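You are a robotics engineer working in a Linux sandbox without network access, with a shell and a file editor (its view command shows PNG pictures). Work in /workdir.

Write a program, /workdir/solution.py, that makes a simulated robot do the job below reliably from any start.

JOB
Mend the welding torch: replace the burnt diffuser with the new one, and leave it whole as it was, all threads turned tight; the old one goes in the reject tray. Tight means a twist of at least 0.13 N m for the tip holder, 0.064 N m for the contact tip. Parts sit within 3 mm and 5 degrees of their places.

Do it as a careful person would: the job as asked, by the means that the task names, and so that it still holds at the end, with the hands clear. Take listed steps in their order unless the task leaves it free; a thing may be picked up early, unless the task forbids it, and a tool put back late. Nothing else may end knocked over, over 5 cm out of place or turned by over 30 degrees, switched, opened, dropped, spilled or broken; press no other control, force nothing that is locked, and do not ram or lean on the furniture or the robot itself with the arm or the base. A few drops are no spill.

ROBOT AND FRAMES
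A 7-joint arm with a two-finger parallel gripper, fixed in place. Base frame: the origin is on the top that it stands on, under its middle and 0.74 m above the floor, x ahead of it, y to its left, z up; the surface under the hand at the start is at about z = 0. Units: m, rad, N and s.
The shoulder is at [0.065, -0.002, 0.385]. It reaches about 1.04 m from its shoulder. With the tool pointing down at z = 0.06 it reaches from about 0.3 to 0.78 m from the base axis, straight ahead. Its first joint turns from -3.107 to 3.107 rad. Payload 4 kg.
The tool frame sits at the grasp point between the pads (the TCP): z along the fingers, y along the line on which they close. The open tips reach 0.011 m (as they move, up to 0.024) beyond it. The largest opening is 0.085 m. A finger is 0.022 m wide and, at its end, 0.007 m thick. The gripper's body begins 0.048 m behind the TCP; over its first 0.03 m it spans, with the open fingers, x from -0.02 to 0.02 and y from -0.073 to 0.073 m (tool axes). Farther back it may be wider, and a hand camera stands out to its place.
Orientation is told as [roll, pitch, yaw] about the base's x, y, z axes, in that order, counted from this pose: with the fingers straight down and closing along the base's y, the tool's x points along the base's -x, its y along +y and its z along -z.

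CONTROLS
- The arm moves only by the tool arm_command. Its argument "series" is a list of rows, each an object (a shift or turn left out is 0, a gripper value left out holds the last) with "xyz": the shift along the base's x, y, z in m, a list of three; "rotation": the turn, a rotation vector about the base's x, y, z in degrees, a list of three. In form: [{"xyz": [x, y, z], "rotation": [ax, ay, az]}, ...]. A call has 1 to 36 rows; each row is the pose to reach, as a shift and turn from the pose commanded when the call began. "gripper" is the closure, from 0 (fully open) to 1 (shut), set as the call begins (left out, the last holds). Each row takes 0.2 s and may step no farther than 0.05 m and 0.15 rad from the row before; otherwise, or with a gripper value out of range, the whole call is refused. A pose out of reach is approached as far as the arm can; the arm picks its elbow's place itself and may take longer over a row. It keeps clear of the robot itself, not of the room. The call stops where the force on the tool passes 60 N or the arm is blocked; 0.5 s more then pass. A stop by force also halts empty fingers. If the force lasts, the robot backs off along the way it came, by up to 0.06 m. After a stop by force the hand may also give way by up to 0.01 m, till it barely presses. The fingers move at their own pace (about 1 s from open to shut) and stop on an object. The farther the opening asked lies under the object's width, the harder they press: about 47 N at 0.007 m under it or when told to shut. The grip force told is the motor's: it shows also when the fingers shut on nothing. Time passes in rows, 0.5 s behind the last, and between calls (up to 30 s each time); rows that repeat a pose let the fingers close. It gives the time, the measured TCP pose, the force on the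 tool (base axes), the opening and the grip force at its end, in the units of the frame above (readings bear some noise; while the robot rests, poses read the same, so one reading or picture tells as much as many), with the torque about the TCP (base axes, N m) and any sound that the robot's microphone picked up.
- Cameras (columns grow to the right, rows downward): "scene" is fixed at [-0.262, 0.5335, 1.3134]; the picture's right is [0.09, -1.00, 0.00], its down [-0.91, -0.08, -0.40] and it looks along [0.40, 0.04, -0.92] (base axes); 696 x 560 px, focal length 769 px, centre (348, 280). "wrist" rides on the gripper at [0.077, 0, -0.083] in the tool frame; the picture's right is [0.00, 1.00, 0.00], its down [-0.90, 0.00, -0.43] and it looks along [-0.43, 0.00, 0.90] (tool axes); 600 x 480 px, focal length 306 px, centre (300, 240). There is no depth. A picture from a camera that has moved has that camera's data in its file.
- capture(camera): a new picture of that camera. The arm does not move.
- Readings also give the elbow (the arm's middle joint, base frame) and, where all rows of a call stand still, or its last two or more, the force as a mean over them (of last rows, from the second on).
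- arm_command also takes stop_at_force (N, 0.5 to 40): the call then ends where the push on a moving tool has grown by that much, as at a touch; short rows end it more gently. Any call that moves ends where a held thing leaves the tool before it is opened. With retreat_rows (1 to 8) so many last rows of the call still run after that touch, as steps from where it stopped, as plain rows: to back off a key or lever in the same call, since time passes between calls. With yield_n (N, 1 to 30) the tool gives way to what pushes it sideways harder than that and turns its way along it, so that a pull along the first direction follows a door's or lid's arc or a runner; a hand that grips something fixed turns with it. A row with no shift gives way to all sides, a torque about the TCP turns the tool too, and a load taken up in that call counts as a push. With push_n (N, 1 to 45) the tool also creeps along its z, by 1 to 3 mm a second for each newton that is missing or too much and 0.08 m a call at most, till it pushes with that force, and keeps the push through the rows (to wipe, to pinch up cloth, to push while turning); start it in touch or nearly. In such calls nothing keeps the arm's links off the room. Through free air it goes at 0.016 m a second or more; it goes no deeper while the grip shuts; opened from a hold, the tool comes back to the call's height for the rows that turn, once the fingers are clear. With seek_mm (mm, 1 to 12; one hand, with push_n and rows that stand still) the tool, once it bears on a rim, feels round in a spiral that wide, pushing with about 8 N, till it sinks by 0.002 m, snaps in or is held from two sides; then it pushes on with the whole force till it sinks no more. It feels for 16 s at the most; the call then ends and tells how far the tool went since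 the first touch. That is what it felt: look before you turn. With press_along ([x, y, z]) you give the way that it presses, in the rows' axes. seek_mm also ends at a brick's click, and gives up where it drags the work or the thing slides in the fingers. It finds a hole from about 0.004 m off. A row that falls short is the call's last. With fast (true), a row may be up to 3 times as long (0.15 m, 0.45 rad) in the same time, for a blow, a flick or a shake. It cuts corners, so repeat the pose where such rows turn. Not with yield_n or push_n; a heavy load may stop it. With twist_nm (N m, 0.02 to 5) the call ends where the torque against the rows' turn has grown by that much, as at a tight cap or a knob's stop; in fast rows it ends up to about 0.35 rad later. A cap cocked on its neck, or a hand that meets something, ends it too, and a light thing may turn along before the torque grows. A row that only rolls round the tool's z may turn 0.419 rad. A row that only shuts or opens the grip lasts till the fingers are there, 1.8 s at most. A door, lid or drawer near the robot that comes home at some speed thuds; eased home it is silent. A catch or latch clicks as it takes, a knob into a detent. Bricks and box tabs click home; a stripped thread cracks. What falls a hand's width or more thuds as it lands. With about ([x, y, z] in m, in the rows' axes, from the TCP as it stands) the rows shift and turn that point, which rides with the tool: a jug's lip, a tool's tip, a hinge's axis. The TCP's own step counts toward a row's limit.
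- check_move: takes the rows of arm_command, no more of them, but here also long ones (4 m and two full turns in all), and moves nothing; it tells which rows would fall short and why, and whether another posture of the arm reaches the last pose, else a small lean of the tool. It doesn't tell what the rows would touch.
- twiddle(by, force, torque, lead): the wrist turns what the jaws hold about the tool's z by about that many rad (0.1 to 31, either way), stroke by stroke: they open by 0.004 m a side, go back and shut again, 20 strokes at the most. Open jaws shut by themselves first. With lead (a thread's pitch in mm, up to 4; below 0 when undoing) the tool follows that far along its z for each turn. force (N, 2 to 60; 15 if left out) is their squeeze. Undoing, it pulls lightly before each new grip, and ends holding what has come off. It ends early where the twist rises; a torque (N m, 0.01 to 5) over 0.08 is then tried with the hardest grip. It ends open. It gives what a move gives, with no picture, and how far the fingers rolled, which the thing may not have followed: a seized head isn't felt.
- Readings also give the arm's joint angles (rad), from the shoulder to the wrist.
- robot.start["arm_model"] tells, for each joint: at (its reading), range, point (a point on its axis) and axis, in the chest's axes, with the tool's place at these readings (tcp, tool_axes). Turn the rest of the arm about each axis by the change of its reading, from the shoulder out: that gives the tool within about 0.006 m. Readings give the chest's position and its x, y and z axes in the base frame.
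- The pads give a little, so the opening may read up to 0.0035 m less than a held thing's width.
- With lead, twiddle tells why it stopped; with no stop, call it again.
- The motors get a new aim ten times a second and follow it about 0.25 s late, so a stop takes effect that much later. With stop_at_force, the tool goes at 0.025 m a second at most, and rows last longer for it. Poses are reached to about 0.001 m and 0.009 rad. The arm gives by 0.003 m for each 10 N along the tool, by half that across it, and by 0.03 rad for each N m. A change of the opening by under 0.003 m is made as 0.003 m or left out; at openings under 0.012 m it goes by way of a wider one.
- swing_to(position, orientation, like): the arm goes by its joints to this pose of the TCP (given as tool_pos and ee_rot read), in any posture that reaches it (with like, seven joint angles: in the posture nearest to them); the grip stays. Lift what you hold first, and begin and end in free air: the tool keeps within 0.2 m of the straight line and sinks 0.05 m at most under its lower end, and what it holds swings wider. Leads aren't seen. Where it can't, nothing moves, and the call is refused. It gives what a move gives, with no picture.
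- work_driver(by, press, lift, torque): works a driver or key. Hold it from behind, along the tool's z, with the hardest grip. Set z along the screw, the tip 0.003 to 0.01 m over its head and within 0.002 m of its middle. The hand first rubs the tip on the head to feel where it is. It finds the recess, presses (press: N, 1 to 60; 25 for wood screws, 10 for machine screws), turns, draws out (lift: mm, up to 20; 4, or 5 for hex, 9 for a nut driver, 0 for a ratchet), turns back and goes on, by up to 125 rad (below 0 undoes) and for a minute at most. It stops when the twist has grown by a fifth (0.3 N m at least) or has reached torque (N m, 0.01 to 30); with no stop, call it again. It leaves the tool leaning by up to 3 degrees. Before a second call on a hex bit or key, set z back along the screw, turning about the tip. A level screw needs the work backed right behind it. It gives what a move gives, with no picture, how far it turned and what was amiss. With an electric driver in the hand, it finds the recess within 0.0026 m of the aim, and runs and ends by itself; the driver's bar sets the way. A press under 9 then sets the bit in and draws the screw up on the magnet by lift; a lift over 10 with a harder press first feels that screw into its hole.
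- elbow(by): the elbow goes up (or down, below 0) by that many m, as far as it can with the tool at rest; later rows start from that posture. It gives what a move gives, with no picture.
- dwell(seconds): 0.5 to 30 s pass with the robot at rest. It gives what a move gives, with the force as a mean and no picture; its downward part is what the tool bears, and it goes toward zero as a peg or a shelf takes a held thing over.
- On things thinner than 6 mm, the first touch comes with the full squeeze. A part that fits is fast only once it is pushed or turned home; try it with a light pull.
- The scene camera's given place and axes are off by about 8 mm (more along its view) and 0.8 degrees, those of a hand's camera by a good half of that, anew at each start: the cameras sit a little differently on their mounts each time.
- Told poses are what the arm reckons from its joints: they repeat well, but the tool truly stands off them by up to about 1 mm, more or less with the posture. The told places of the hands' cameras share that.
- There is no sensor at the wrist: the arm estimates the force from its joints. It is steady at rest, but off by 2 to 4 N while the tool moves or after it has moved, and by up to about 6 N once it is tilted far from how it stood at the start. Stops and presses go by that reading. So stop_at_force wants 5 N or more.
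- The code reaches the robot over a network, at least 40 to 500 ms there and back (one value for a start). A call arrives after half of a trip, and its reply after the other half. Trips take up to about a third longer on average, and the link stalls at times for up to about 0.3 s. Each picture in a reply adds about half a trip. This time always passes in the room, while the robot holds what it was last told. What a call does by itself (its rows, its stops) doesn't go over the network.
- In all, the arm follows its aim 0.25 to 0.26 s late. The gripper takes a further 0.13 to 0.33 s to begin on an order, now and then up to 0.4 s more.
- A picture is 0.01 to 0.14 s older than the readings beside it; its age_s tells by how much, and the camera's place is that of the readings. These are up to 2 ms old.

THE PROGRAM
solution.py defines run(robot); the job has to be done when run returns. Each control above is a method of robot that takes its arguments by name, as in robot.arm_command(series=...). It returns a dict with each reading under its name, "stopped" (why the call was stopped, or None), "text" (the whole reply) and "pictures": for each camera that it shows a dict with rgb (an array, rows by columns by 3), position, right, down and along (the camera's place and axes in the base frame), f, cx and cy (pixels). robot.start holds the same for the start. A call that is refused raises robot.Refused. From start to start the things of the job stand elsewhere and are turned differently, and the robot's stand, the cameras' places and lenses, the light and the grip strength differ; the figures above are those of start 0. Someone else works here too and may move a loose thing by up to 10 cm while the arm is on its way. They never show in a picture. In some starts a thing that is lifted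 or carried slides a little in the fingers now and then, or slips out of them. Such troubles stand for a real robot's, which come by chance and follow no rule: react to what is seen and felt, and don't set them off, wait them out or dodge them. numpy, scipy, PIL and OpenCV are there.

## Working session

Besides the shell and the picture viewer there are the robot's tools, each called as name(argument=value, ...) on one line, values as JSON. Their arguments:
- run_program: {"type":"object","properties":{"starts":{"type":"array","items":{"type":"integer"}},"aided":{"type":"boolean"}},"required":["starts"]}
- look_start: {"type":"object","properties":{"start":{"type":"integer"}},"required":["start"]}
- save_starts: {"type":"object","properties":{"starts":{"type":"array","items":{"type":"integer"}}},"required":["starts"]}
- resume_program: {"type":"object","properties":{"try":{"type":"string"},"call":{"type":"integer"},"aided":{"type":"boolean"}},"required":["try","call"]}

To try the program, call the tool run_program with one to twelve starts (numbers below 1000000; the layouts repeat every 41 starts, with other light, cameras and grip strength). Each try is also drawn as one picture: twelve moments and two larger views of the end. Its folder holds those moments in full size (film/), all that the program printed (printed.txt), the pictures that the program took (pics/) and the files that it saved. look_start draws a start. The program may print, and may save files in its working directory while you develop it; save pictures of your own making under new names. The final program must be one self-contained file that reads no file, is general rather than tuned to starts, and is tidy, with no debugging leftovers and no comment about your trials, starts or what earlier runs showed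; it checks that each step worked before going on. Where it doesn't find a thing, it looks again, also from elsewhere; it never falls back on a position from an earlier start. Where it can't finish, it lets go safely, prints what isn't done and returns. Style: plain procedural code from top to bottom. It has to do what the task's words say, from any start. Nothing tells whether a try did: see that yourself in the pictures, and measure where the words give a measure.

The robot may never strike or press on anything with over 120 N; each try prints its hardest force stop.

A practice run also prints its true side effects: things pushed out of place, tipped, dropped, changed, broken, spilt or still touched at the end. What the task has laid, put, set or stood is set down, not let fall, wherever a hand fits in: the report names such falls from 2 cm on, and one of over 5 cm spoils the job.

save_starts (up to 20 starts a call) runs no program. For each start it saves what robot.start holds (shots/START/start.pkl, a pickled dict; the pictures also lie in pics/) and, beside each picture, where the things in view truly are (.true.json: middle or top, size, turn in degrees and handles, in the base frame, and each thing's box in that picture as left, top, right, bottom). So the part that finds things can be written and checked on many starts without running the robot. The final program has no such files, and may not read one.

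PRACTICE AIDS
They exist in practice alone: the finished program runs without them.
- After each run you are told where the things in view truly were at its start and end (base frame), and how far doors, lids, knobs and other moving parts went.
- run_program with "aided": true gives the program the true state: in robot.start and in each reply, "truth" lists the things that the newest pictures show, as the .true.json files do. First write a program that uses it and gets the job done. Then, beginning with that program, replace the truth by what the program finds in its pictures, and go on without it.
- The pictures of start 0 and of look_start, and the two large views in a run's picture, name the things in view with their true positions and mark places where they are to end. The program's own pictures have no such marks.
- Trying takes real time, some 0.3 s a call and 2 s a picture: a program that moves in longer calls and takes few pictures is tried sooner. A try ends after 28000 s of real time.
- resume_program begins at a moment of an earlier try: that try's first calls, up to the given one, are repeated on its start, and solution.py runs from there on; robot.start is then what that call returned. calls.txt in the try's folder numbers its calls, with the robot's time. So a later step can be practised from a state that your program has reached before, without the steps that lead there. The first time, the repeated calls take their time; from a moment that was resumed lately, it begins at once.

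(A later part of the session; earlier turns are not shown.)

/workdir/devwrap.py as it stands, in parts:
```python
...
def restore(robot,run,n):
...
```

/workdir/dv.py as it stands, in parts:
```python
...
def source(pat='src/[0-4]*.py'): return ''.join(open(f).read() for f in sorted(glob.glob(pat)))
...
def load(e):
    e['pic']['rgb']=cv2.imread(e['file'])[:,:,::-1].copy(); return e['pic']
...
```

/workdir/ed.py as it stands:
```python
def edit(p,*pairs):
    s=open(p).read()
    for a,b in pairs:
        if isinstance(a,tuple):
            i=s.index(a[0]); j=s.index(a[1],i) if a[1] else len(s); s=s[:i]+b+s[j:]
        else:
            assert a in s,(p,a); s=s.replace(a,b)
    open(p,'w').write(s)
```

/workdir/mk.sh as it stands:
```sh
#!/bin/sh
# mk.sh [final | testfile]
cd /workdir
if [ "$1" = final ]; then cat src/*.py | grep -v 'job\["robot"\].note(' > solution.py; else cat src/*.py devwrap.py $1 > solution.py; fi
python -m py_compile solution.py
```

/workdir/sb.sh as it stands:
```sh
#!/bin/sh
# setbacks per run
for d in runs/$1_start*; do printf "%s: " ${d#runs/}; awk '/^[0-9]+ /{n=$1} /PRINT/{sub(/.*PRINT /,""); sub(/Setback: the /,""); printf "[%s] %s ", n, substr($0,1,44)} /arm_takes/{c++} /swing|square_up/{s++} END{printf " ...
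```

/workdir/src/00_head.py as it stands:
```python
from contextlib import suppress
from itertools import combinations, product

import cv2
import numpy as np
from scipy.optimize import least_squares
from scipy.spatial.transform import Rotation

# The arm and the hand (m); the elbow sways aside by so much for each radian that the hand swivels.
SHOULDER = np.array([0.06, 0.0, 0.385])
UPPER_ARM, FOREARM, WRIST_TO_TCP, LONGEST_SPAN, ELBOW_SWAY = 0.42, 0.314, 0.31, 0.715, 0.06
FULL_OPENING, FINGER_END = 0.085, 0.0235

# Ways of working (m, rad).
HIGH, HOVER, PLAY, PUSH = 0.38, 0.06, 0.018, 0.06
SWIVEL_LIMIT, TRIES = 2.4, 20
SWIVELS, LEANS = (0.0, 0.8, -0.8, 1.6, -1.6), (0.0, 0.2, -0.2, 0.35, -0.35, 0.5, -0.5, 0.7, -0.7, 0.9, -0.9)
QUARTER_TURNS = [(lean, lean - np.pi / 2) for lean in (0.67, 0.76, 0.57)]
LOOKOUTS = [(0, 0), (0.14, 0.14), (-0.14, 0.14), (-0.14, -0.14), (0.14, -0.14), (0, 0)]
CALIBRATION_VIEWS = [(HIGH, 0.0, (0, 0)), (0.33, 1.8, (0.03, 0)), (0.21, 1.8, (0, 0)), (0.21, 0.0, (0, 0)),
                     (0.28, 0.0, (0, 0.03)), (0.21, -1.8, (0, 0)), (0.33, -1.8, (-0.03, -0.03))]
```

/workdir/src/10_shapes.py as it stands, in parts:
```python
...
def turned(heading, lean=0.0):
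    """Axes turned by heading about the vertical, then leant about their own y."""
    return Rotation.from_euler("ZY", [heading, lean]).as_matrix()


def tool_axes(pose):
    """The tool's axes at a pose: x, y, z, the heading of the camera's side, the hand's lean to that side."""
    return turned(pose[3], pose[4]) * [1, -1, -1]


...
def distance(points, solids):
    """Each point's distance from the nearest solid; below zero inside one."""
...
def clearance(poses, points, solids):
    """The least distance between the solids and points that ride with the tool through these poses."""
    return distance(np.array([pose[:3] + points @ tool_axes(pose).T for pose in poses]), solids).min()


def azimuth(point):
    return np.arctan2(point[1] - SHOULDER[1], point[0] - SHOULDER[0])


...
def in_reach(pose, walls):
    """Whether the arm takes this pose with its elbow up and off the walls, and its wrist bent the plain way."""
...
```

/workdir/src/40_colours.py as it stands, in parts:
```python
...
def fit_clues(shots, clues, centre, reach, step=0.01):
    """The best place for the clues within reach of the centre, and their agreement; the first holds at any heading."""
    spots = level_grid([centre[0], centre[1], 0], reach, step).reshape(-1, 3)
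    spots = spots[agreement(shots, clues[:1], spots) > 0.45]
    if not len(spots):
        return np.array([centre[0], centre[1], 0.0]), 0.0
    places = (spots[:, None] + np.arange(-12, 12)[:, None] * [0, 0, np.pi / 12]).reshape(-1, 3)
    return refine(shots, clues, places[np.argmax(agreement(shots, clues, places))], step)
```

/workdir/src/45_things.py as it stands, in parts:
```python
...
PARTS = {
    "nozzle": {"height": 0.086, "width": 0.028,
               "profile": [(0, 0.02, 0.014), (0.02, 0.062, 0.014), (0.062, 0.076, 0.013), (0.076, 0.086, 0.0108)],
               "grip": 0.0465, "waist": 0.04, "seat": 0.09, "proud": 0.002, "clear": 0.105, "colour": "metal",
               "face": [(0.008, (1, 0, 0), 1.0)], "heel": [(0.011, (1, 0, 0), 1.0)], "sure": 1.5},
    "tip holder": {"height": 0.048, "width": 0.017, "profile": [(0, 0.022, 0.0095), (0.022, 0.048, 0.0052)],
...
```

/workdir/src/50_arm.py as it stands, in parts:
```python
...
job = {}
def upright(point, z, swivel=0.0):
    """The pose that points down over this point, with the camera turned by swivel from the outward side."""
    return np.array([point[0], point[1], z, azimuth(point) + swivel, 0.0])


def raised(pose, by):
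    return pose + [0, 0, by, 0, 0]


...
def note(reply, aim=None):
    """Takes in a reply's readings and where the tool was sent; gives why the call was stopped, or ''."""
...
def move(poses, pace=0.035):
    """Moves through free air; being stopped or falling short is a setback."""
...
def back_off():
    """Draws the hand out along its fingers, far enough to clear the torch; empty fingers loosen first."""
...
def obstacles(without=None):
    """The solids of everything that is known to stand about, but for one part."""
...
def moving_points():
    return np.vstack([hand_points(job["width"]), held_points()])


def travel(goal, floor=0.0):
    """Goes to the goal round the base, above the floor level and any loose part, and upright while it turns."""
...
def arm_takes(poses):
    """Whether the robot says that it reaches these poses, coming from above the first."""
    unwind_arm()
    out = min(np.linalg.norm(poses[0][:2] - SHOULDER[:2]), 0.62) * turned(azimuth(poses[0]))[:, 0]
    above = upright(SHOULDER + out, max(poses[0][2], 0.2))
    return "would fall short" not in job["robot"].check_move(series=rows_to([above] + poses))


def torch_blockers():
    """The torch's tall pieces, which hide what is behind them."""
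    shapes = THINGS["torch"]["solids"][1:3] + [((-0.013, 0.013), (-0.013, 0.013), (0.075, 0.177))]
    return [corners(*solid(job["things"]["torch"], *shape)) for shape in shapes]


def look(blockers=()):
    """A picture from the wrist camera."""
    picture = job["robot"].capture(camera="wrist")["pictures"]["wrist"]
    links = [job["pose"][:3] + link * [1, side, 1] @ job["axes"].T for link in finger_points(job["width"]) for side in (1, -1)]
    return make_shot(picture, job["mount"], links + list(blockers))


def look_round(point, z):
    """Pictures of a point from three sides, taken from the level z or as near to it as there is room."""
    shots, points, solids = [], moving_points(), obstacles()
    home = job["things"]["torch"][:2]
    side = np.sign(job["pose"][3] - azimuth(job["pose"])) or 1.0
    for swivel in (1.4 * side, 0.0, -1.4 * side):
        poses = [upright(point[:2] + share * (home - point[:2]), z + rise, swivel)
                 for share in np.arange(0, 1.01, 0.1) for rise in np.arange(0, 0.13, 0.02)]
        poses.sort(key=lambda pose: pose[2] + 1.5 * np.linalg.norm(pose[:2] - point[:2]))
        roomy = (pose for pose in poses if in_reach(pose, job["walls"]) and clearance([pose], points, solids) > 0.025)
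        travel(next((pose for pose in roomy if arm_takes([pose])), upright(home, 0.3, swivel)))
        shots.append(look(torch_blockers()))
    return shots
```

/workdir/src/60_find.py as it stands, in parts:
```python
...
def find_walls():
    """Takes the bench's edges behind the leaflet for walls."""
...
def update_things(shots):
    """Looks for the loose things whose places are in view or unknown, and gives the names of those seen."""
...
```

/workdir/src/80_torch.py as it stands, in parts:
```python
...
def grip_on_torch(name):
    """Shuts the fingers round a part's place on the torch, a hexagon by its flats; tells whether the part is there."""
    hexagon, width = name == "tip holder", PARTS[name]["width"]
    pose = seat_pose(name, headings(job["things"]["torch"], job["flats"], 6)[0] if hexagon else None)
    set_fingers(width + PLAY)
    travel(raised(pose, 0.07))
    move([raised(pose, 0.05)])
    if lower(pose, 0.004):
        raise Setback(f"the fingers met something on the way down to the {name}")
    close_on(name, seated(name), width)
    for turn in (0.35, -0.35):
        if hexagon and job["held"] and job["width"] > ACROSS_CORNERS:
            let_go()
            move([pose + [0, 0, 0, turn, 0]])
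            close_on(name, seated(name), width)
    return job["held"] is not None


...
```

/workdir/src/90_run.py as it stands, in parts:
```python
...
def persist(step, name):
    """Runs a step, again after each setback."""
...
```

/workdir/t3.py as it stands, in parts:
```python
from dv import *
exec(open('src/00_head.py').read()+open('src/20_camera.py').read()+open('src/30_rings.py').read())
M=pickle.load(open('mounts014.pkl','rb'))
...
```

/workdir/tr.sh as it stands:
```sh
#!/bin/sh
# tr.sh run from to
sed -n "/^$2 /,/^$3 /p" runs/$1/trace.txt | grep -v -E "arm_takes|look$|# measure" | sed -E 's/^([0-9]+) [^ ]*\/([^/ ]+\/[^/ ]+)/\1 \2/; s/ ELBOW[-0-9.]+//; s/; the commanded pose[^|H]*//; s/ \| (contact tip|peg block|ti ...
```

View /workdir/v/a.png

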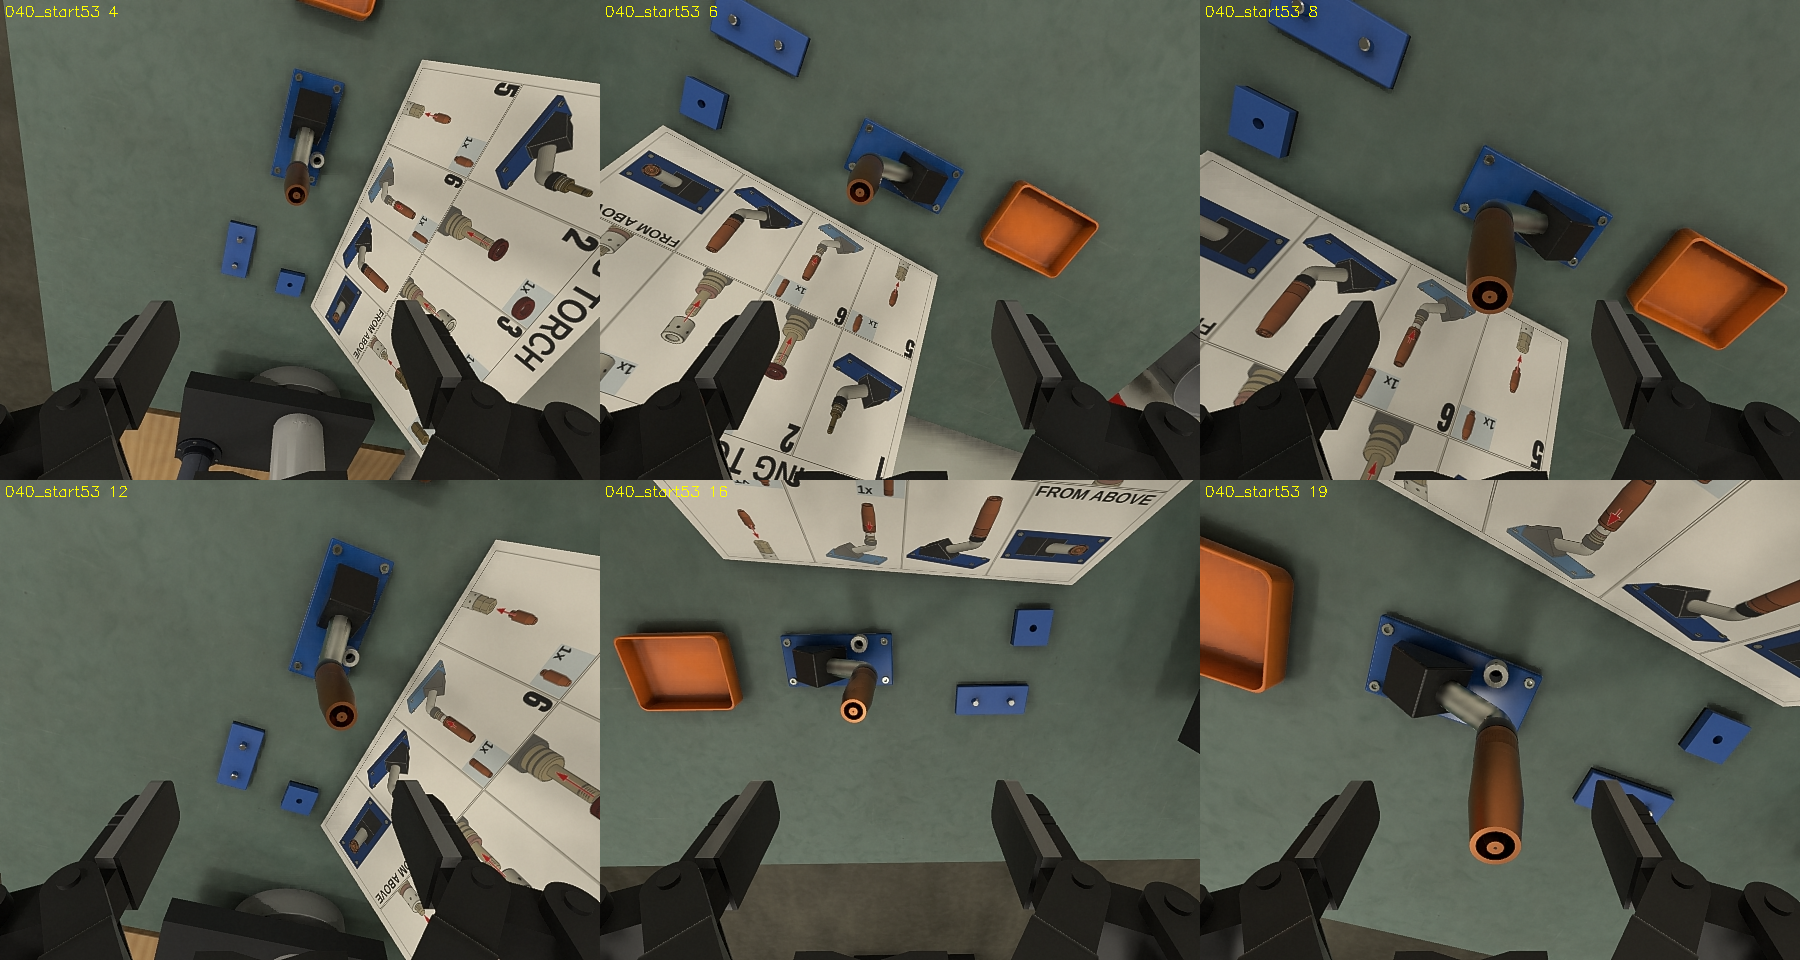

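```bash
cd /workdir && cat > t35.py <<'E'
import sys,glob,re,pickle; from dv import *
G={}; exec(source('src/*.py'),G); np.set_printoptions(precision=3,suppress=True)
def truth_leaflet(r):
    m=re.search(r'torch leaflet \[([^]]*)\] y(-?\d+)',open(f'runs/{r}/trace.txt').read()); c=np.array(eval(m.group(1))); h=np.radians(int(m.group(2)))+np.pi/2
    return np.array([c[0]-0.061*np.cos(h),c[1]-0.061*np.sin(h),G['wrap'](h)])
def survey(r): return [{**x,'rgb':np.float32(x['rgb'])} for x in pickle.load(open(f'runs/{r}/survey.pkl','rb'))]
def torch(r):
    return np.array(eval(re.search(r"'torch': array\((\[[^]]*\])",open(f'runs/{r}/trace.txt').read()).group(1)))
def one(r):
    t=truth_leaflet(r); S=survey(r); clues=G['THINGS']['leaflet']['clues']
    p,s=G['fit_clues'](S,clues,torch(r),0.45); q,s2=G['refine'](S,clues,t,0.01)
    return r,t,p,s,q,s2,[round(float(G['agreement'](S,[(c,1,pts)],q[None])[0]),2) for c,w,pts in clues],[round(float(G['agreement'](S,[(c,1,pts)],p[None])[0]),2) for c,w,pts in clues]
if __name__=='__main__':
    from multiprocessing import Pool
    runs=[r[5:] for r in sorted(sum((glob.glob(f'runs/{a}_start*') for a in sys.argv[1:]),[]))]
    out=Pool(4).map(one,runs); d=np.array([np.r_[np.cos(t[2])*(p-t)[0]+np.sin(t[2])*(p-t)[1],-np.sin(t[2])*(p-t)[0]+np.cos(t[2])*(p-t)[1],G['wrap'](p[2]-t[2])] for r,t,p,*_ in out])
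    print('median',np.median(d,0),'scores',np.sort([round(o[3],2) for o in out]))
    for o,e in zip(out,d):
        if np.any(np.abs(e-np.median(d,0))>[0.006,0.012,0.03]) or o[3]<0.72: print(*o,e)
E
nproc; time python t35.py 034 035 037 038 039 040
```

```text
2
median [-0.014  0.001 -0.004] scores [0.76 0.79 0.88 0.91 0.91 0.92 0.92 0.93 0.93 0.93 0.94 0.94 0.94 0.94
 0.95 0.95 0.95 0.95 0.95 0.95 0.96 0.96 0.96 0.96 0.96 0.96 0.96 0.96
 0.96 0.96 0.96 0.97 0.97 0.97 0.97 0.97 0.97 0.97 0.97 0.97 0.98 0.98
 0.98 0.98 0.98 0.98 0.98 0.98 0.99 0.99 0.99 0.99 0.99 0.99 0.99 0.99
 0.99 1.   1.   1.   1.   1.   1.   1.  ]
035_start23 [ 0.541 -0.026 -1.641] [ 0.535 -0.013 -1.614] 0.9465711712837219 [ 0.538 -0.013 -1.619] 0.9369072318077087 [0.67, 1.0, 1.0, 0.0, 1.0, 0.63, 0.0] [0.67, 1.0, 1.0, 0.0, 1.0, 0.72, 0.0] [-0.012 -0.008  0.027]
035_start5 [ 0.521 -0.068 -1.431] [ 0.807 -0.191 -2.626] 0.7642347812652588 [ 0.522 -0.055 -1.438] 0.9876238703727722 [0.99, 1.0, 1.0, 0.0, 0.91, 1.0, 0.0] [1.0, 1.0, 0.86, 0.74, 1.0, 0.09, 0.0] [ 0.162  0.266 -1.195]
040_start53 [ 0.474 -0.021 -1.658] [ 0.119 -0.154 -0.777] 0.787172794342041 [ 0.477 -0.007 -1.663] 0.9986057281494141 [0.92, 1.0, 1.0, 0.0, 1.0, 1.0, 0.0] [1.0, 0.96, 1.0, 0.0, 0.09, 0.85, 0.66] [ 0.163 -0.343  0.881]
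real	0m20.360s
user	0m37.895s
sys	0m1.883s
```

View /workdir/runs/040_start53/film.png

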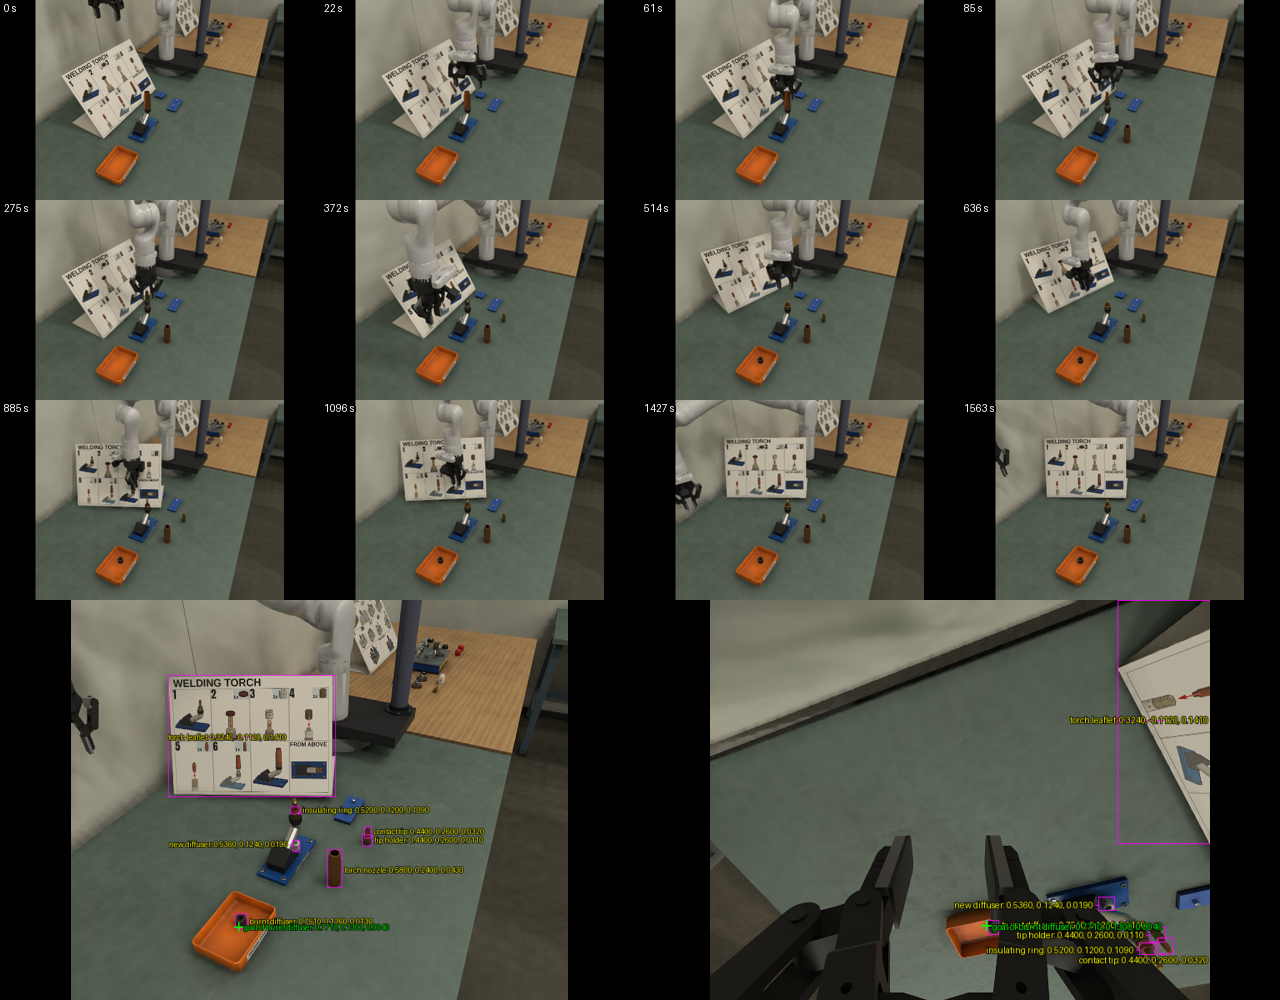

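```bash
cd /workdir && python - <<'E'
from ed import edit
edit('src/40_colours.py',('''    places = (spots[:, None] + np.arange(-12, 12)[:, None] * [0, 0, np.pi / 12]).reshape(-1, 3)
''','''    extent = max(np.abs(points[:, :2]).max() for _, _, points in clues)
    turns = np.linspace(-np.pi, np.pi, 4 * max(6, int(extent / step)), endpoint=False)
    places = (spots[:, None] + turns[:, None] * [0, 0, 1]).reshape(-1, 3)
'''))
edit('src/00_head.py',("SHOULDER = np.array([0.06, 0.0, 0.385])","SHOULDER, CAMERA_ON_TOOL = np.array([0.06, 0.0, 0.385]), np.array([0.077, 0.0, -0.083])"))
edit('src/50_arm.py',(("def look_round(point, z):",None),'''def hidden(point, pose, solids):
    """Whether something tall stands between the camera at this pose and a small part at this point."""
    sight = np.linspace([point[0], point[1], 0.025], pose[:3] + tool_axes(pose) @ CAMERA_ON_TOOL, 24)
    return distance(sight[sight[:, 2] > 0.045], solids).min() < 0.011


def look_round(point, z):
    """Pictures of a point from three sides, taken from the level z over it or as near as room and sight allow."""
    shots, points, solids = [], moving_points(), obstacles()
    home = job["things"]["torch"][:2]
    side = np.sign(job["pose"][3] - azimuth(job["pose"])) or 1.0
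    for swivel in (1.4 * side, 0.0, -1.4 * side):
        spots = [point[:2] + aside * turned(azimuth(point) + swivel)[:2, 0] for aside in (0.025, 0.05, 0.075)]
        spots += list(np.linspace(point[:2], home, 11))
        poses = [upright(spot, z + rise, swivel) for spot in spots for rise in np.arange(0, 0.13, 0.02)]
        poses.sort(key=lambda pose: pose[2] + 1.5 * np.linalg.norm(pose[:2] - point[:2]) + 0.2 * hidden(point, pose, solids))
        roomy = (pose for pose in poses if in_reach(pose, job["walls"]) and clearance([pose], points, solids) > 0.025)
        travel(next((pose for pose in roomy if arm_takes([pose])), upright(home, 0.3, swivel)))
        shots.append(look(torch_blockers()))
    return shots


'''))
E
time python t35.py 034 035 037 038 039 040; ./mk.sh
```

```text
median [-0.014  0.002 -0.005] scores [0.88 0.91 0.91 0.92 0.92 0.93 0.93 0.93 0.93 0.94 0.94 0.94 0.95 0.95
 0.95 0.95 0.95 0.95 0.96 0.96 0.96 0.96 0.96 0.96 0.96 0.96 0.96 0.96
 0.96 0.97 0.97 0.97 0.97 0.97 0.97 0.97 0.98 0.98 0.98 0.98 0.98 0.98
 0.98 0.98 0.98 0.98 0.99 0.99 0.99 0.99 0.99 0.99 0.99 0.99 1.   1.
 1.   1.   1.   1.   1.   1.   1.   1.  ]
real	1m6.784s
user	2m3.718s
sys	0m6.756s
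```

```bash
cd /workdir && cat > t36.py <<'E'
from t35 import *
def one(r):
    job=G['job']; job.clear(); S=survey(r); T=torch(r); job.update(things={'torch':T},survey=S,walls=[],parts={})
    G['update_things'](S); G['find_walls'](); tr=open(f'runs/{r}/trace.txt').read(); o=r
    for n,k in (('tray','reject tray'),('peg block','peg block'),('tip block','tip block')):
        m=re.search(k+r' \[([^]]*)\] y(-?\d+)',tr)
        if n not in job['things']: o+=f' NO {n}'; continue
        c=np.array(eval(m.group(1))); e=np.linalg.norm(c[:2]-job['things'][n][:2]); a=(job['things'][n][2]-np.radians(int(m.group(2)))+np.pi/4)%(np.pi/2)-np.pi/4
        if e>0.006 or abs(a)>0.06: o+=f' {n} off {e:.3f} {a:.2f}'
    W=[]
    for c,ax,h,_ in job['walls']:
        n=ax[:2,0]; W.append((round(float((c[:2]-0.5*n-T[:2])@n),2),round(float(G['wrap'](np.arctan2(n[1],n[0])-T[2]+np.pi/2)),2)))
    return int(r.split('start')[1])%41,o,W
if __name__=='__main__':
    from multiprocessing import Pool
    runs=[r[5:] for r in sorted(sum((glob.glob(f'runs/{a}_start*') for a in sys.argv[1:]),[]))]
    for l,o,W in sorted(Pool(2).map(one,runs)): print(l,o,*W)
E
python t36.py 035 037 038 039 040
```

```text
0 035_start0 (0.4, -0.13) (0.46, 0.06)
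0 037_start0 (0.4, -0.12) (0.44, -0.01)
0 039_start41 (0.41, -0.1) (0.58, 0.46)
1 038_start1 (0.29, -0.67) (0.26, -0.48) (0.44, -0.01)
1 039_start42 tray off 0.007 -0.02 (0.44, -0.01)
2 037_start2 (0.42, -0.03)
2 039_start43 (0.52, -0.33) (0.44, -0.01) (0.34, 0.28)
3 039_start44 (0.52, -0.33) (0.44, -0.01) (0.36, 0.27)
4 038_start4 (0.37, -0.1) (0.45, 0.66)
4 039_start45 (0.44, -0.01) (0.56, 0.67)
5 035_start5 (0.45, -0.02) (0.63, 0.45)
5 039_start46 (0.39, 0.06) (0.51, 0.55)
6 038_start6 (0.44, -0.03) (0.43, 0.07)
6 039_start47 (0.44, -0.0) (0.4, 0.18)
7 039_start48 (0.39, 0.03) (0.5, 0.57)
8 038_start8 (0.4, 0.06)
8 039_start49 (0.44, -0.02)
9 039_start50 (0.44, -0.0)
10 037_start10 tray off 0.007 -0.01 (0.41, -0.08)
10 039_start51 tray off 0.006 0.01 (0.57, -0.46) (0.41, -0.11) (0.44, 0.0)
11 039_start52 (0.4, 0.07) (0.52, 0.56)
12 040_start53 (0.42, -0.05) (0.59, 0.51)
13 038_start13 (0.41, 0.05) (0.37, 0.18)
13 040_start54 (0.42, 0.05) (0.39, 0.14) (0.55, 0.64)
14 040_start55 (0.4, -0.04)
15 040_start56 (0.26, -0.38) (0.41, -0.01)
16 040_start57 (0.45, -0.01) (0.46, 0.04)
17 035_start17 (0.44, -0.01) (0.41, 0.16)
17 040_start58 (0.44, -0.02) (0.39, 0.24) (0.54, 0.63)
18 040_start59 (0.44, -0.02)
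19 040_start60 (0.44, -0.0)
20 038_start20 (0.3, -0.51) (0.25, -0.19)
20 040_start61 tray off 0.009 0.02 (0.34, -0.61) (0.27, -0.2)
21 035_start21 (0.44, -0.01) (0.38, 0.21)
22 040_start63 (0.41, 0.05)
23 035_start23 (0.43, -0.0)
23 040_start64 (0.47, -0.07) (0.41, 0.05)
24 040_start65 (0.42, -0.06)
26 038_start26 (0.44, -0.0)
28 037_start28 (0.44, -0.0) (0.7, 0.69)
29 035_start29 (0.44, 0.01)
29 037_start29 (0.44, -0.0) (0.74, 0.78)
30 035_start30 (0.43, 0.0) (0.55, 0.62)
31 035_start31 (0.44, 0.01) (0.73, 0.77)
33 035_start33 (0.41, 0.07) (0.55, 0.52)
33 037_start33 (0.41, 0.06) (0.54, 0.51)
33 038_start33 (0.41, 0.06) (0.55, 0.52)
34 037_start34 (0.39, 0.02) (0.46, 0.42)
35 035_start35 (0.44, -0.01) (0.38, 0.19)
36 035_start36 (0.43, 0.0)
36 037_start36 (0.43, 0.01)
40 035_start40 (0.44, -0.0) (0.4, 0.17) (0.56, 0.69)
```

run_program(starts=[53,66,67,68,69,70,71,72,73,74,75,76], aided=true)

```text
start 53: the program ran to its end; ended at 879 s after 236 calls; force stops 0; side effects: none; picture: runs/041_start53/film.png
truly, at the start (base frame, m): new diffuser middle [0.531, 0.094, 0.019], turned 111.0 degrees; contact tip middle [0.52, 0.12, 0.161], turned -180.0 degrees; torch nozzle middle [0.52, 0.12, 0.133], turned 180.0 degrees; scrap top [0.77, 0.13, 0.004], turned 180.0 degrees; torch leaflet middle [0.469, -0.082, 0.133], turned 175.0 degrees
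truly, at the end (base frame, m): contact tip middle [0.52, 0.12, 0.16], turned -162.0 degrees; torch nozzle middle [0.52, 0.12, 0.133], turned 180.0 degrees; burnt diffuser middle [0.751, 0.127, 0.013], turned 176.0 degrees; scrap top [0.771, 0.13, 0.004], turned 180.0 degrees; torch leaflet middle [0.469, -0.082, 0.133], turned 175.0 degrees; peg block middle [0.35, 0.18, 0.01], turned 180.0 degrees; tip block middle [0.31, 0.08, 0.007], turned 180.0 degrees; reject tray middle [0.771, 0.13, 0.015], turned 180.0 degrees
[236] The torch is mended, and the burnt diffuser is in the reject tray.

start 66: the program ran to its end; ended at 804 s after 209 calls; force stops 0; side effects: none; picture: runs/041_start66/film.png
truly, at the start (base frame, m): new diffuser middle [0.012, 0.631, 0.009], turned -122.0 degrees; contact tip middle [0.18, 0.52, 0.161], turned -90.0 degrees; torch nozzle middle [0.18, 0.52, 0.133], turned -90.0 degrees; scrap top [0.17, 0.77, 0.004], turned -90.0 degrees; torch leaflet middle [0.436, 0.407, 0.133], turned -90.0 degrees; tip block middle [0.22, 0.31, 0.007], turned -90.0 degrees; peg block middle [0.12, 0.35, 0.01], turned -90.0 degrees
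truly, at the end (base frame, m): contact tip middle [0.18, 0.52, 0.16], turned 87.0 degrees; torch nozzle middle [0.18, 0.52, 0.133], turned -89.0 degrees; burnt diffuser middle [0.167, 0.752, 0.013], turned -84.0 degrees; scrap top [0.17, 0.771, 0.004], turned -90.0 degrees; peg block middle [0.12, 0.35, 0.01], turned -90.0 degrees; torch leaflet middle [0.436, 0.407, 0.133], turned -90.0 degrees; tip block middle [0.22, 0.31, 0.007], turned -90.0 degrees; reject tray middle [0.17, 0.771, 0.015], turned -90.0 degrees
[209] The torch is mended, and the burnt diffuser is in the reject tray.

start 67: the program ran to its end; ended at 1060 s after 308 calls; force stops 0; side effects: none; picture: runs/041_start67/film.png
truly, at the start (base frame, m): new diffuser middle [0.428, 0.151, 0.009], turned 4.0 degrees; contact tip middle [0.52, 0.22, 0.161], turned -180.0 degrees; torch nozzle middle [0.52, 0.22, 0.133], turned 180.0 degrees; scrap top [0.77, 0.23, 0.004], turned 180.0 degrees; torch leaflet middle [0.603, -0.04, 0.133], turned 176.0 degrees; tip block middle [0.31, 0.18, 0.007], turned 180.0 degrees; peg block middle [0.35, 0.28, 0.01], turned 180.0 degrees
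truly, at the end (base frame, m): contact tip middle [0.52, 0.22, 0.16], turned 158.0 degrees; torch nozzle middle [0.52, 0.22, 0.133], turned -176.0 degrees; burnt diffuser middle [0.75, 0.223, 0.013], turned 174.0 degrees; scrap top [0.771, 0.23, 0.004], turned 180.0 degrees; peg block middle [0.35, 0.28, 0.01], turned 180.0 degrees; torch leaflet middle [0.603, -0.04, 0.133], turned 176.0 degrees; tip block middle [0.31, 0.18, 0.007], turned 180.0 degrees; reject tray middle [0.771, 0.23, 0.015], turned 180.0 degrees
[308] The torch is mended, and the burnt diffuser is in the reject tray.

start 68: the program ran to its end; ended at 1049 s after 285 calls; force stops 0; side effects: none; picture: runs/041_start68/film.png
truly, at the start (base frame, m): new diffuser middle [0.256, 0.345, 0.009], turned -50.0 degrees; contact tip middle [0.52, 0.22, 0.161], turned -180.0 degrees; torch nozzle middle [0.52, 0.22, 0.133], turned 180.0 degrees; scrap top [0.77, 0.23, 0.004], turned 180.0 degrees
truly, at the end (base frame, m): contact tip middle [0.52, 0.22, 0.16], turned -83.0 degrees; torch nozzle middle [0.52, 0.22, 0.133], turned 173.0 degrees; burnt diffuser middle [0.75, 0.223, 0.013], turned -174.0 degrees; scrap top [0.771, 0.23, 0.004], turned -180.0 degrees; peg block middle [0.35, 0.28, 0.01], turned 180.0 degrees; torch leaflet middle [0.57, -0.054, 0.133], turned -172.0 degrees; tip block middle [0.31, 0.18, 0.007], turned 180.0 degrees; reject tray middle [0.771, 0.23, 0.015], turned -180.0 degrees
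[285] The torch is mended, and the burnt diffuser is in the reject tray.

start 69: the program ran to its end; ended at 788 s after 207 calls; force stops 0; side effects: none; picture: runs/041_start69/film.png
truly, at the start (base frame, m): new diffuser middle [0.554, 0.132, 0.009], turned -53.0 degrees; contact tip middle [0.47, 0.22, 0.161], turned -180.0 degrees; torch nozzle middle [0.47, 0.22, 0.133], turned 180.0 degrees; scrap top [0.72, 0.23, 0.004], turned 180.0 degrees; torch leaflet middle [0.551, -0.043, 0.133], turned -176.0 degrees; tip block middle [0.26, 0.18, 0.007], turned 180.0 degrees; peg block middle [0.3, 0.28, 0.01], turned 180.0 degrees
truly, at the end (base frame, m): contact tip middle [0.47, 0.22, 0.16], turned 161.0 degrees; torch nozzle middle [0.47, 0.22, 0.133], turned -179.0 degrees; burnt diffuser middle [0.701, 0.223, 0.013], turned 171.0 degrees; scrap top [0.721, 0.23, 0.004], turned -180.0 degrees; peg block middle [0.3, 0.28, 0.01], turned 180.0 degrees; torch leaflet middle [0.551, -0.043, 0.133], turned -176.0 degrees; tip block middle [0.26, 0.18, 0.007], turned 180.0 degrees; reject tray middle [0.721, 0.23, 0.015], turned -180.0 degrees
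[207] The torch is mended, and the burnt diffuser is in the reject tray.

start 70: the program ran to its end; ended at 946 s after 315 calls; force stops 0; side effects: none; picture: runs/041_start70/film.png
truly, at the start (base frame, m): new diffuser middle [0.48, 0.318, 0.009], turned -143.0 degrees; contact tip middle [0.42, 0.22, 0.161], turned -180.0 degrees; torch nozzle middle [0.42, 0.22, 0.133], turned 180.0 degrees; scrap top [0.67, 0.23, 0.004], turned 180.0 degrees; torch leaflet middle [0.504, -0.062, 0.133], turned -168.0 degrees
truly, at the end (base frame, m): contact tip middle [0.42, 0.22, 0.16], turned 144.0 degrees; torch nozzle middle [0.42, 0.22, 0.133], turned 24.0 degrees; burnt diffuser middle [0.652, 0.222, 0.013], turned 169.0 degrees; scrap top [0.672, 0.231, 0.004], turned -180.0 degrees; peg block middle [0.25, 0.28, 0.01], turned 180.0 degrees; torch leaflet middle [0.504, -0.062, 0.133], turned -168.0 degrees; tip block middle [0.21, 0.18, 0.007], turned 180.0 degrees; reject tray middle [0.672, 0.231, 0.015], turned -180.0 degrees
[315] The torch is mended, and the burnt diffuser is in the reject tray.

start 71: the program ran to its end; ended at 769 s after 210 calls; force stops 0; side effects: none; picture: runs/041_start71/film.png
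truly, at the start (base frame, m): new diffuser middle [0.428, 0.264, 0.009], turned -78.0 degrees; contact tip middle [0.42, 0.17, 0.161], turned -180.0 degrees; torch nozzle middle [0.42, 0.17, 0.133], turned 180.0 degrees; scrap top [0.67, 0.18, 0.004], turned 180.0 degrees; peg block middle [0.25, 0.23, 0.01], turned 180.0 degrees
truly, at the end (base frame, m): contact tip middle [0.42, 0.17, 0.16], turned -143.0 degrees; torch nozzle middle [0.42, 0.17, 0.133], turned 180.0 degrees; burnt diffuser middle [0.651, 0.174, 0.013], turned 172.0 degrees; scrap top [0.672, 0.181, 0.004], turned 180.0 degrees; peg block middle [0.25, 0.23, 0.01], turned 180.0 degrees; tip block middle [0.21, 0.13, 0.007], turned 180.0 degrees; torch leaflet middle [0.421, -0.136, 0.133], turned -177.0 degrees; reject tray middle [0.672, 0.181, 0.015], turned 180.0 degrees
[210] The torch is mended, and the burnt diffuser is in the reject tray.

start 72: the program ran to its end; ended at 894 s after 266 calls; force stops 0; side effects: none; picture: runs/041_start72/film.png
truly, at the start (base frame, m): new diffuser middle [0.306, 0.121, 0.009], turned 63.0 degrees; contact tip middle [0.52, 0.22, 0.161], turned -180.0 degrees; torch nozzle middle [0.52, 0.22, 0.133], turned 180.0 degrees; scrap top [0.77, 0.23, 0.004], turned 180.0 degrees; torch leaflet middle [0.639, -0.049, 0.133], turned -173.0 degrees
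truly, at the end (base frame, m): contact tip middle [0.52, 0.22, 0.16], turned 154.0 degrees; torch nozzle middle [0.52, 0.22, 0.133], turned -179.0 degrees; burnt diffuser middle [0.75, 0.224, 0.013], turned 174.0 degrees; scrap top [0.771, 0.23, 0.004], turned -180.0 degrees; peg block middle [0.35, 0.28, 0.01], turned 180.0 degrees; torch leaflet middle [0.639, -0.049, 0.133], turned -173.0 degrees; tip block middle [0.31, 0.18, 0.007], turned 180.0 degrees; reject tray middle [0.771, 0.23, 0.015], turned -180.0 degrees
[266] The torch is mended, and the burnt diffuser is in the reject tray.

start 73: the program ran to its end; ended at 794 s after 209 calls; force stops 0; side effects: none; picture: runs/041_start73/film.png
truly, at the start (base frame, m): new diffuser middle [0.668, 0.283, 0.009], turned 139.0 degrees; contact tip middle [0.52, 0.12, 0.161], turned -180.0 degrees; torch nozzle middle [0.52, 0.12, 0.133], turned 180.0 degrees; scrap top [0.77, 0.13, 0.004], turned 180.0 degrees; peg block middle [0.35, 0.18, 0.01], turned 180.0 degrees
truly, at the end (base frame, m): contact tip middle [0.52, 0.12, 0.16], turned -155.0 degrees; torch nozzle middle [0.52, 0.12, 0.133], turned 180.0 degrees; burnt diffuser middle [0.751, 0.126, 0.013], turned 176.0 degrees; scrap top [0.772, 0.13, 0.004], turned 180.0 degrees; torch leaflet middle [0.432, -0.105, 0.133], turned 177.0 degrees; peg block middle [0.35, 0.18, 0.01], turned 180.0 degrees; tip block middle [0.31, 0.08, 0.007], turned 180.0 degrees; reject tray middle [0.772, 0.13, 0.015], turned 180.0 degrees
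[209] The torch is mended, and the burnt diffuser is in the reject tray.

start 74: the program ran to its end; ended at 812 s after 211 calls; force stops 0; side effects: none; picture: runs/041_start74/film.png
truly, at the start (base frame, m): new diffuser middle [0.281, 0.373, 0.009], turned -21.0 degrees; contact tip middle [0.42, 0.12, 0.161], turned -180.0 degrees; torch nozzle middle [0.42, 0.12, 0.133], turned 180.0 degrees; scrap top [0.67, 0.13, 0.004], turned 180.0 degrees; peg block middle [0.25, 0.18, 0.01], turned 180.0 degrees
truly, at the end (base frame, m): contact tip middle [0.42, 0.12, 0.16], turned 151.0 degrees; torch nozzle middle [0.42, 0.12, 0.133], turned -179.0 degrees; burnt diffuser middle [0.65, 0.126, 0.013], turned 174.0 degrees; scrap top [0.671, 0.13, 0.004], turned -180.0 degrees; torch leaflet middle [0.445, -0.122, 0.133], turned -165.0 degrees; peg block middle [0.25, 0.18, 0.01], turned 180.0 degrees; tip block middle [0.21, 0.08, 0.007], turned 180.0 degrees; reject tray middle [0.671, 0.13, 0.015], turned -180.0 degrees
[211] The torch is mended, and the burnt diffuser is in the reject tray.

start 75: the program ran to its end; ended at 834 s after 232 calls; force stops 0; side effects: none; picture: runs/041_start75/film.png
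truly, at the start (base frame, m): new diffuser middle [0.452, -0.237, 0.019], turned -79.0 degrees; contact tip middle [0.417, -0.247, 0.161], turned 135.0 degrees; torch nozzle middle [0.417, -0.247, 0.133], turned 135.0 degrees; scrap top [0.601, -0.417, 0.004], turned 135.0 degrees; torch leaflet middle [0.19, -0.421, 0.133], turned 133.0 degrees
truly, at the end (base frame, m): contact tip middle [0.417, -0.247, 0.16], turned 97.0 degrees; torch nozzle middle [0.417, -0.247, 0.133], turned 133.0 degrees; burnt diffuser middle [0.585, -0.405, 0.013], turned 132.0 degrees; scrap top [0.603, -0.418, 0.004], turned 135.0 degrees; peg block middle [0.339, -0.085, 0.01], turned 135.0 degrees; torch leaflet middle [0.19, -0.421, 0.133], turned 133.0 degrees; tip block middle [0.24, -0.127, 0.007], turned 135.0 degrees; reject tray middle [0.603, -0.418, 0.015], turned 135.0 degrees
[232] The torch is mended, and the burnt diffuser is in the reject tray.

start 76: the program ran to its end; ended at 1065 s after 335 calls; force stops 0; side effects: none; picture: runs/041_start76/film.png
truly, at the start (base frame, m): new diffuser middle [0.236, 0.366, 0.009], turned 154.0 degrees; contact tip middle [0.42, 0.22, 0.161], turned -180.0 degrees; torch nozzle middle [0.42, 0.22, 0.133], turned 180.0 degrees; scrap top [0.67, 0.23, 0.004], turned 180.0 degrees
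truly, at the end (base frame, m): contact tip middle [0.42, 0.22, 0.16], turned 162.0 degrees; torch nozzle middle [0.42, 0.22, 0.133], turned -86.0 degrees; burnt diffuser middle [0.652, 0.223, 0.013], turned 154.0 degrees; scrap top [0.671, 0.23, 0.004], turned -180.0 degrees; torch leaflet middle [0.494, -0.018, 0.133], turned -179.0 degrees; peg block middle [0.25, 0.28, 0.01], turned 180.0 degrees; tip block middle [0.21, 0.18, 0.007], turned 180.0 degrees; reject tray middle [0.671, 0.23, 0.015], turned -180.0 degrees
[335] The torch is mended, and the burnt diffuser is in the reject tray.
```

```bash
cd /workdir; ./sb.sh 041 600
```

```text
041_start53: [236] The torch is mended, and the burnt diffuser   {checks 26 squares 0}
041_start66: [209] The torch is mended, and the burnt diffuser   {checks 21 squares 0}
041_start67: [136] tip holder slipped out of the fingers. [308] The torch is mended, and the burnt diffuser   {checks 48 squares 0}
041_start68: [33] nozzle slipped out of the fingers. [285] The torch is mended, and the burnt diffuser   {checks 41 squares 0}
041_start69: [207] The torch is mended, and the burnt diffuser   {checks 21 squares 0}
041_start70: [34] nozzle slipped out of the fingers. [38] arm did not get through (it fell short). [45] fingers met something on the way down to the [315] The torch is mended, and the burnt diffuser   {checks 62 squares 0}
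041_start71: [210] The torch is mended, and the burnt diffuser   {checks 21 squares 0}
041_start72: [104] new diffuser is no longer where it was. [266] The torch is mended, and the burnt diffuser   {checks 36 squares 0}
041_start73: [209] The torch is mended, and the burnt diffuser   {checks 21 squares 0}
041_start74: [211] The torch is mended, and the burnt diffuser   {checks 21 squares 0}
041_start75: [232] The torch is mended, and the burnt diffuser   {checks 26 squares 0}
041_start76: [183] nozzle slipped out of the fingers. [223] nozzle slipped out of the fingers. [335] The torch is mended, and the burnt diffuser   {checks 54 squares 0}
```

```bash
cd /workdir && ./tr.sh 041_start70 30 75 | grep -v look_round | cut -c1-220; ./tr.sh 041_start53 98 112 | cut -c1-200;  ./tr.sh 041_start72 100 135 | grep -v look_round| cut -c1-200
```

```text
30 grip_on_torch/lower t56 p[0.4214,0.2192,0.16] r[0,-0,-2.59] w0.0465 g0 F[-1,0,-0]
31 close_on/set_fingers t59 p[0.4212,0.2197,0.1603] r[0,-0,-2.59] w0.028 g46 F[-2,2,-1]
32 put_aside/get_off_torch t62 p[0.4213,0.2187,0.2652] r[0,0,-2.59] w0.0241 g18 F[-1,-1,-3] heard: pop HAND[0,-1,55]t1
34 set_down/travel t64 p[0.4509,0.1584,0.256] r[-0,-0,-2.74] w0.0196 g0 F[-1,1,0] STOP stopped in row 6: the held thing left the toolHAND[-5,-44,63]t40
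   # PRINT Setback: the nozzle slipped out of the fingers.
35 back_off/set_fingers t66 p[0.4509,0.1584,0.2559] r[-0,-0,-2.74] w0.0277 g0 F[-1,0,0]
36 back_off t68 p[0.4508,0.1585,0.3259] r[-0,-0,-2.74] w0.0277 g0 F[-0,-2,-2]
37 grip_on_torch/set_fingers t69 p[0.4507,0.1585,0.3257] r[-0,-0,-2.74] w0.0456 g0 F[-0,-1,-2]
38 grip_on_torch/travel t72 p[0.4341,0.2139,0.2532] r[0.06,0.03,-2.6] w0.0501 g17 F[8,-14,42] | torch nozzle [0.433,0.202,0.193] y168 t37
   # PRINT Setback: the arm did not get through (it fell short).
39 back_off/set_fingers t74 p[0.4321,0.2141,0.2488] r[0.05,0.02,-2.6] w0.0619 g17 F[7,-13,36] | torch nozzle [0.434,0.2,0.192] y170 t40
40 back_off t76 p[0.4195,0.2186,0.3004] r[-0.05,-0,-2.6] w0.0585 g0 F[-1,-0,-1] | torch nozzle [0.431,0.197,0.193] y171 t40
41 grip_on_torch/set_fingers t78 p[0.4195,0.2186,0.3002] r[-0.05,-0,-2.6] w0.0465 g0 F[-1,-0,-1]
42 grip_on_torch/travel t79 p[0.4227,0.2197,0.2344] r[0.01,0.01,-2.6] w0.0468 g1 F[-2,1,9] | torch nozzle [0.432,0.197,0.192] y174 t42
43 get_off_torch/grip_on_torch t80 p[0.4213,0.221,0.214] r[0,0,-2.59] w0.0484 g2 F[-3,2,17] | torch nozzle [0.434,0.196,0.191] y177 t45
44 grip_on_torch/lower t82 p[0.4219,0.2201,0.2153] r[0,-0,-2.59] w0.0479 g1 F[-2,1,4] STOP stopped in row 2: the force on the tool changed by as much as was asked| contact tip [0.42,0.22,0.1
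45 grip_on_torch/lower t83 p[0.4204,0.2209,0.2154] r[-0.01,0,-2.6] w0.0476 g0 F[-1,2,2] STOP stopped in row 3: the force on the tool changed by as much as was asked| torch nozzle [0.434,0.19
   # PRINT Setback: the fingers met something on the way down to the nozzle.
46 back_off/set_fingers t84 p[0.4207,0.2193,0.2146] r[-0.02,-0,-2.6] w0.0557 g0 F[-1,1,0] heard: thud | torch nozzle [0.52,0.119,0.034] y-140 t68
47 back_off t86 p[0.4213,0.2179,0.2841] r[-0,-0.01,-2.6] w0.0557 g0 F[-1,0,-2] | torch nozzle [0.541,0.104,0.014] y-129 t90
48 grip_on_torch/set_fingers t88 p[0.4201,0.2176,0.284] r[-0,-0.01,-2.6] w0.0456 g0 F[-1,1,-2]
49 grip_on_torch/travel t89 p[0.4209,0.218,0.2292] r[0,0,-2.6] w0.0456 g0 F[-2,-0,1]
50 get_off_torch/grip_on_torch t90 p[0.4214,0.2186,0.2098] r[-0,0,-2.6] w0.0456 g0 F[-2,0,1]
51 grip_on_torch/lower t94 p[0.4206,0.2187,0.1592] r[0,0,-2.6] w0.0456 g0 F[-0,1,0]
52 close_on/set_fingers t96 p[0.4209,0.2189,0.1597] r[0,0,-2.6] w0.0207 g0 F[-0,1,-0]
53 back_off/set_fingers t97 p[0.4209,0.2189,0.1596] r[0,0,-2.6] w0.0288 g0 F[-0,1,-0]
54 get_off_torch/back_off t99 p[0.4208,0.2189,0.2296] r[-0,0,-2.6] w0.0288 g0 F[-1,1,-2]
   # spots [[0.535, 0.11, 0], [0.559, 0.09, 0], [0.511, 0.13, 0], [0.583, 0.07, 0]]
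   # lying? nozzle [0.5448 0.1004 2.4665] 0.918 0.0 [0.92, 0.77, 0.84, 0.71, 0.61, 0.66]
73 grip_on_torch/set_fingers t127 p[0.5354,0.1107,0.1243] r[-0,0,1.97] w0.0347 g0 F[-0,-1,-2]
74 grip_on_torch/travel t132 p[0.4216,0.2194,0.2268] r[0,0,-2.61] w0.0347 g0 F[1,-1,-0]
75 get_off_torch/grip_on_torch t133 p[0.421,0.2188,0.2073] r[0,0,-2.61] w0.0347 g0 F[-0,0,0]
99 look_round/travel t419 p[0.5393,0.0702,0.1243] r[0,-0,1.89] w0.0375 g0 F[-2,-2,2]
   # standing? new diffuser face [0.5313 0.094  0.0285] 0.0004 3
   # grip [ 0.5302  0.0775  0.0392  1.5058 -0.5   ] 0.02 -0.5 0.038
102 lift/set_fingers t422 p[0.5395,0.0703,0.1246] r[0,-0,1.89] w0.0375 g0 F[-1,-2,2]
103 lift/travel t428 p[0.5304,0.0534,0.1317] r[0,0,-1.81] w0.0375 g0 F[1,-1,2]
104 lift/travel t431 p[0.5284,0.0487,0.0917] r[-0,0.5,-1.64] w0.0375 g0 F[-1,1,1]
106 pick_up/lift t433 p[0.5287,0.0582,0.0741] r[0,0.5,-1.63] w0.0375 g0 F[1,1,0]
107 lift/lower t436 p[0.5287,0.0772,0.039] r[0,0.5,-1.63] w0.0375 g0 F[1,-1,1]
108 close_on/set_fingers t439 p[0.53,0.0776,0.0392] r[-0,0.5,-1.64] w0.0199 g36 F[1,-1,0]
109 pick_up/lift t441 p[0.5278,0.049,0.0951] r[0,0.5,-1.64] w0.0199 g36 F[2,-0,0] HAND[5,1,26]t1
111 travel/raise_elbow t445 p[0.5276,0.0487,0.0947] r[0,0.5,-1.64] w0.0199 g36 F[1,0,-2] HAND[6,0,26]t0
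112 set_down/travel t451 p[0.5322,0.2518,0.1959] r[-0,0,2.79] w0.0199 g36 F[-1,-1,1] HAND[5,0,26]t28
   # standing? new diffuser face [0.3053 0.1202 0.0176] 0.0001 3
   # grip [0.3053 0.1202 0.028  0.4556 0.    ] 0.02 0.0 0.038
102 lift/set_fingers t415 p[0.3054,0.1202,0.1246] r[-0,-0,-1.28] w0.0385 g0 F[0,0,0]
103 lift/travel t418 p[0.3056,0.12,0.0879] r[-0,0,-2.68] w0.0385 g0 F[-1,-0,-0] | new diffuser [0.255,0.142,0.009] y62 t0
   # PRINT Setback: the new diffuser is no longer where it was.
105 back_off/set_fingers t420 p[0.3057,0.1201,0.088] r[-0,0,-2.68] w0.0464 g0 F[-1,0,0]
106 back_off t422 p[0.3051,0.1199,0.1582] r[-0,0,-2.68] w0.0464 g0 F[-0,-0,0]
   # lying? new diffuser [0.2543 0.1411 3.1416] 0.548 0.005 [0.29, 0.29, 0.45, 0.55, 0.37, 0.36]
   # spots [[0.253, 0.14, 0], [0.585, 0.04, 0], [0.621, 0.04, 0], [0.425, 0.02, 0]]
   # standing? new diffuser face [0.2538 0.1407 0.018 ] 0.0002 3
   # grip [0.2576 0.1435 0.028  0.628  0.2   ] 0.02 0.2 0.038
135 lift/set_fingers t463 p[0.2796,0.148,0.1249] r[0,0,2.33] w0.0389 g0 F[-2,1,0]
```

```bash
cd /workdir && python - <<'E'
from ed import edit
edit('src/80_torch.py',('''    hexagon, width = name == "tip holder", PARTS[name]["width"]
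''','''    part, hexagon = PARTS[name], name == "tip holder"
    width, above = part["width"], part["clear"] + part["height"] - part["grip"]
'''),('''    travel(raised(pose, 0.07))
    move([raised(pose, 0.05)])
''','''    travel(raised(pose, above + 0.01))
    move([raised(pose, above - 0.01)])
'''))
E
cat > x7.py <<'E'

def TEST(robot):
    for run,n,step,name in (('040_start53',109,fit_diffuser,'new diffuser'),('041_start70',34,put_aside,'nozzle')):
        restore(robot,run,n)
        if np.allclose(job['reply']['tool_pos'],robot.start['tool_pos'],atol=0.003): break
    note(robot.start); job['held']=None
    if n==34: job['parts'][name]=None; job['last seen'][name]=job['pose'][:3]; job['fallen'].add(name)
    job['things'].pop('leaflet'); update_things(job['survey']); find_walls(); back_off()
    try: persist(step,name); print('OK')
    except Unfinished as e: print('FAIL',e)
E
./mk.sh x7.py
```

```text
(no output)
```

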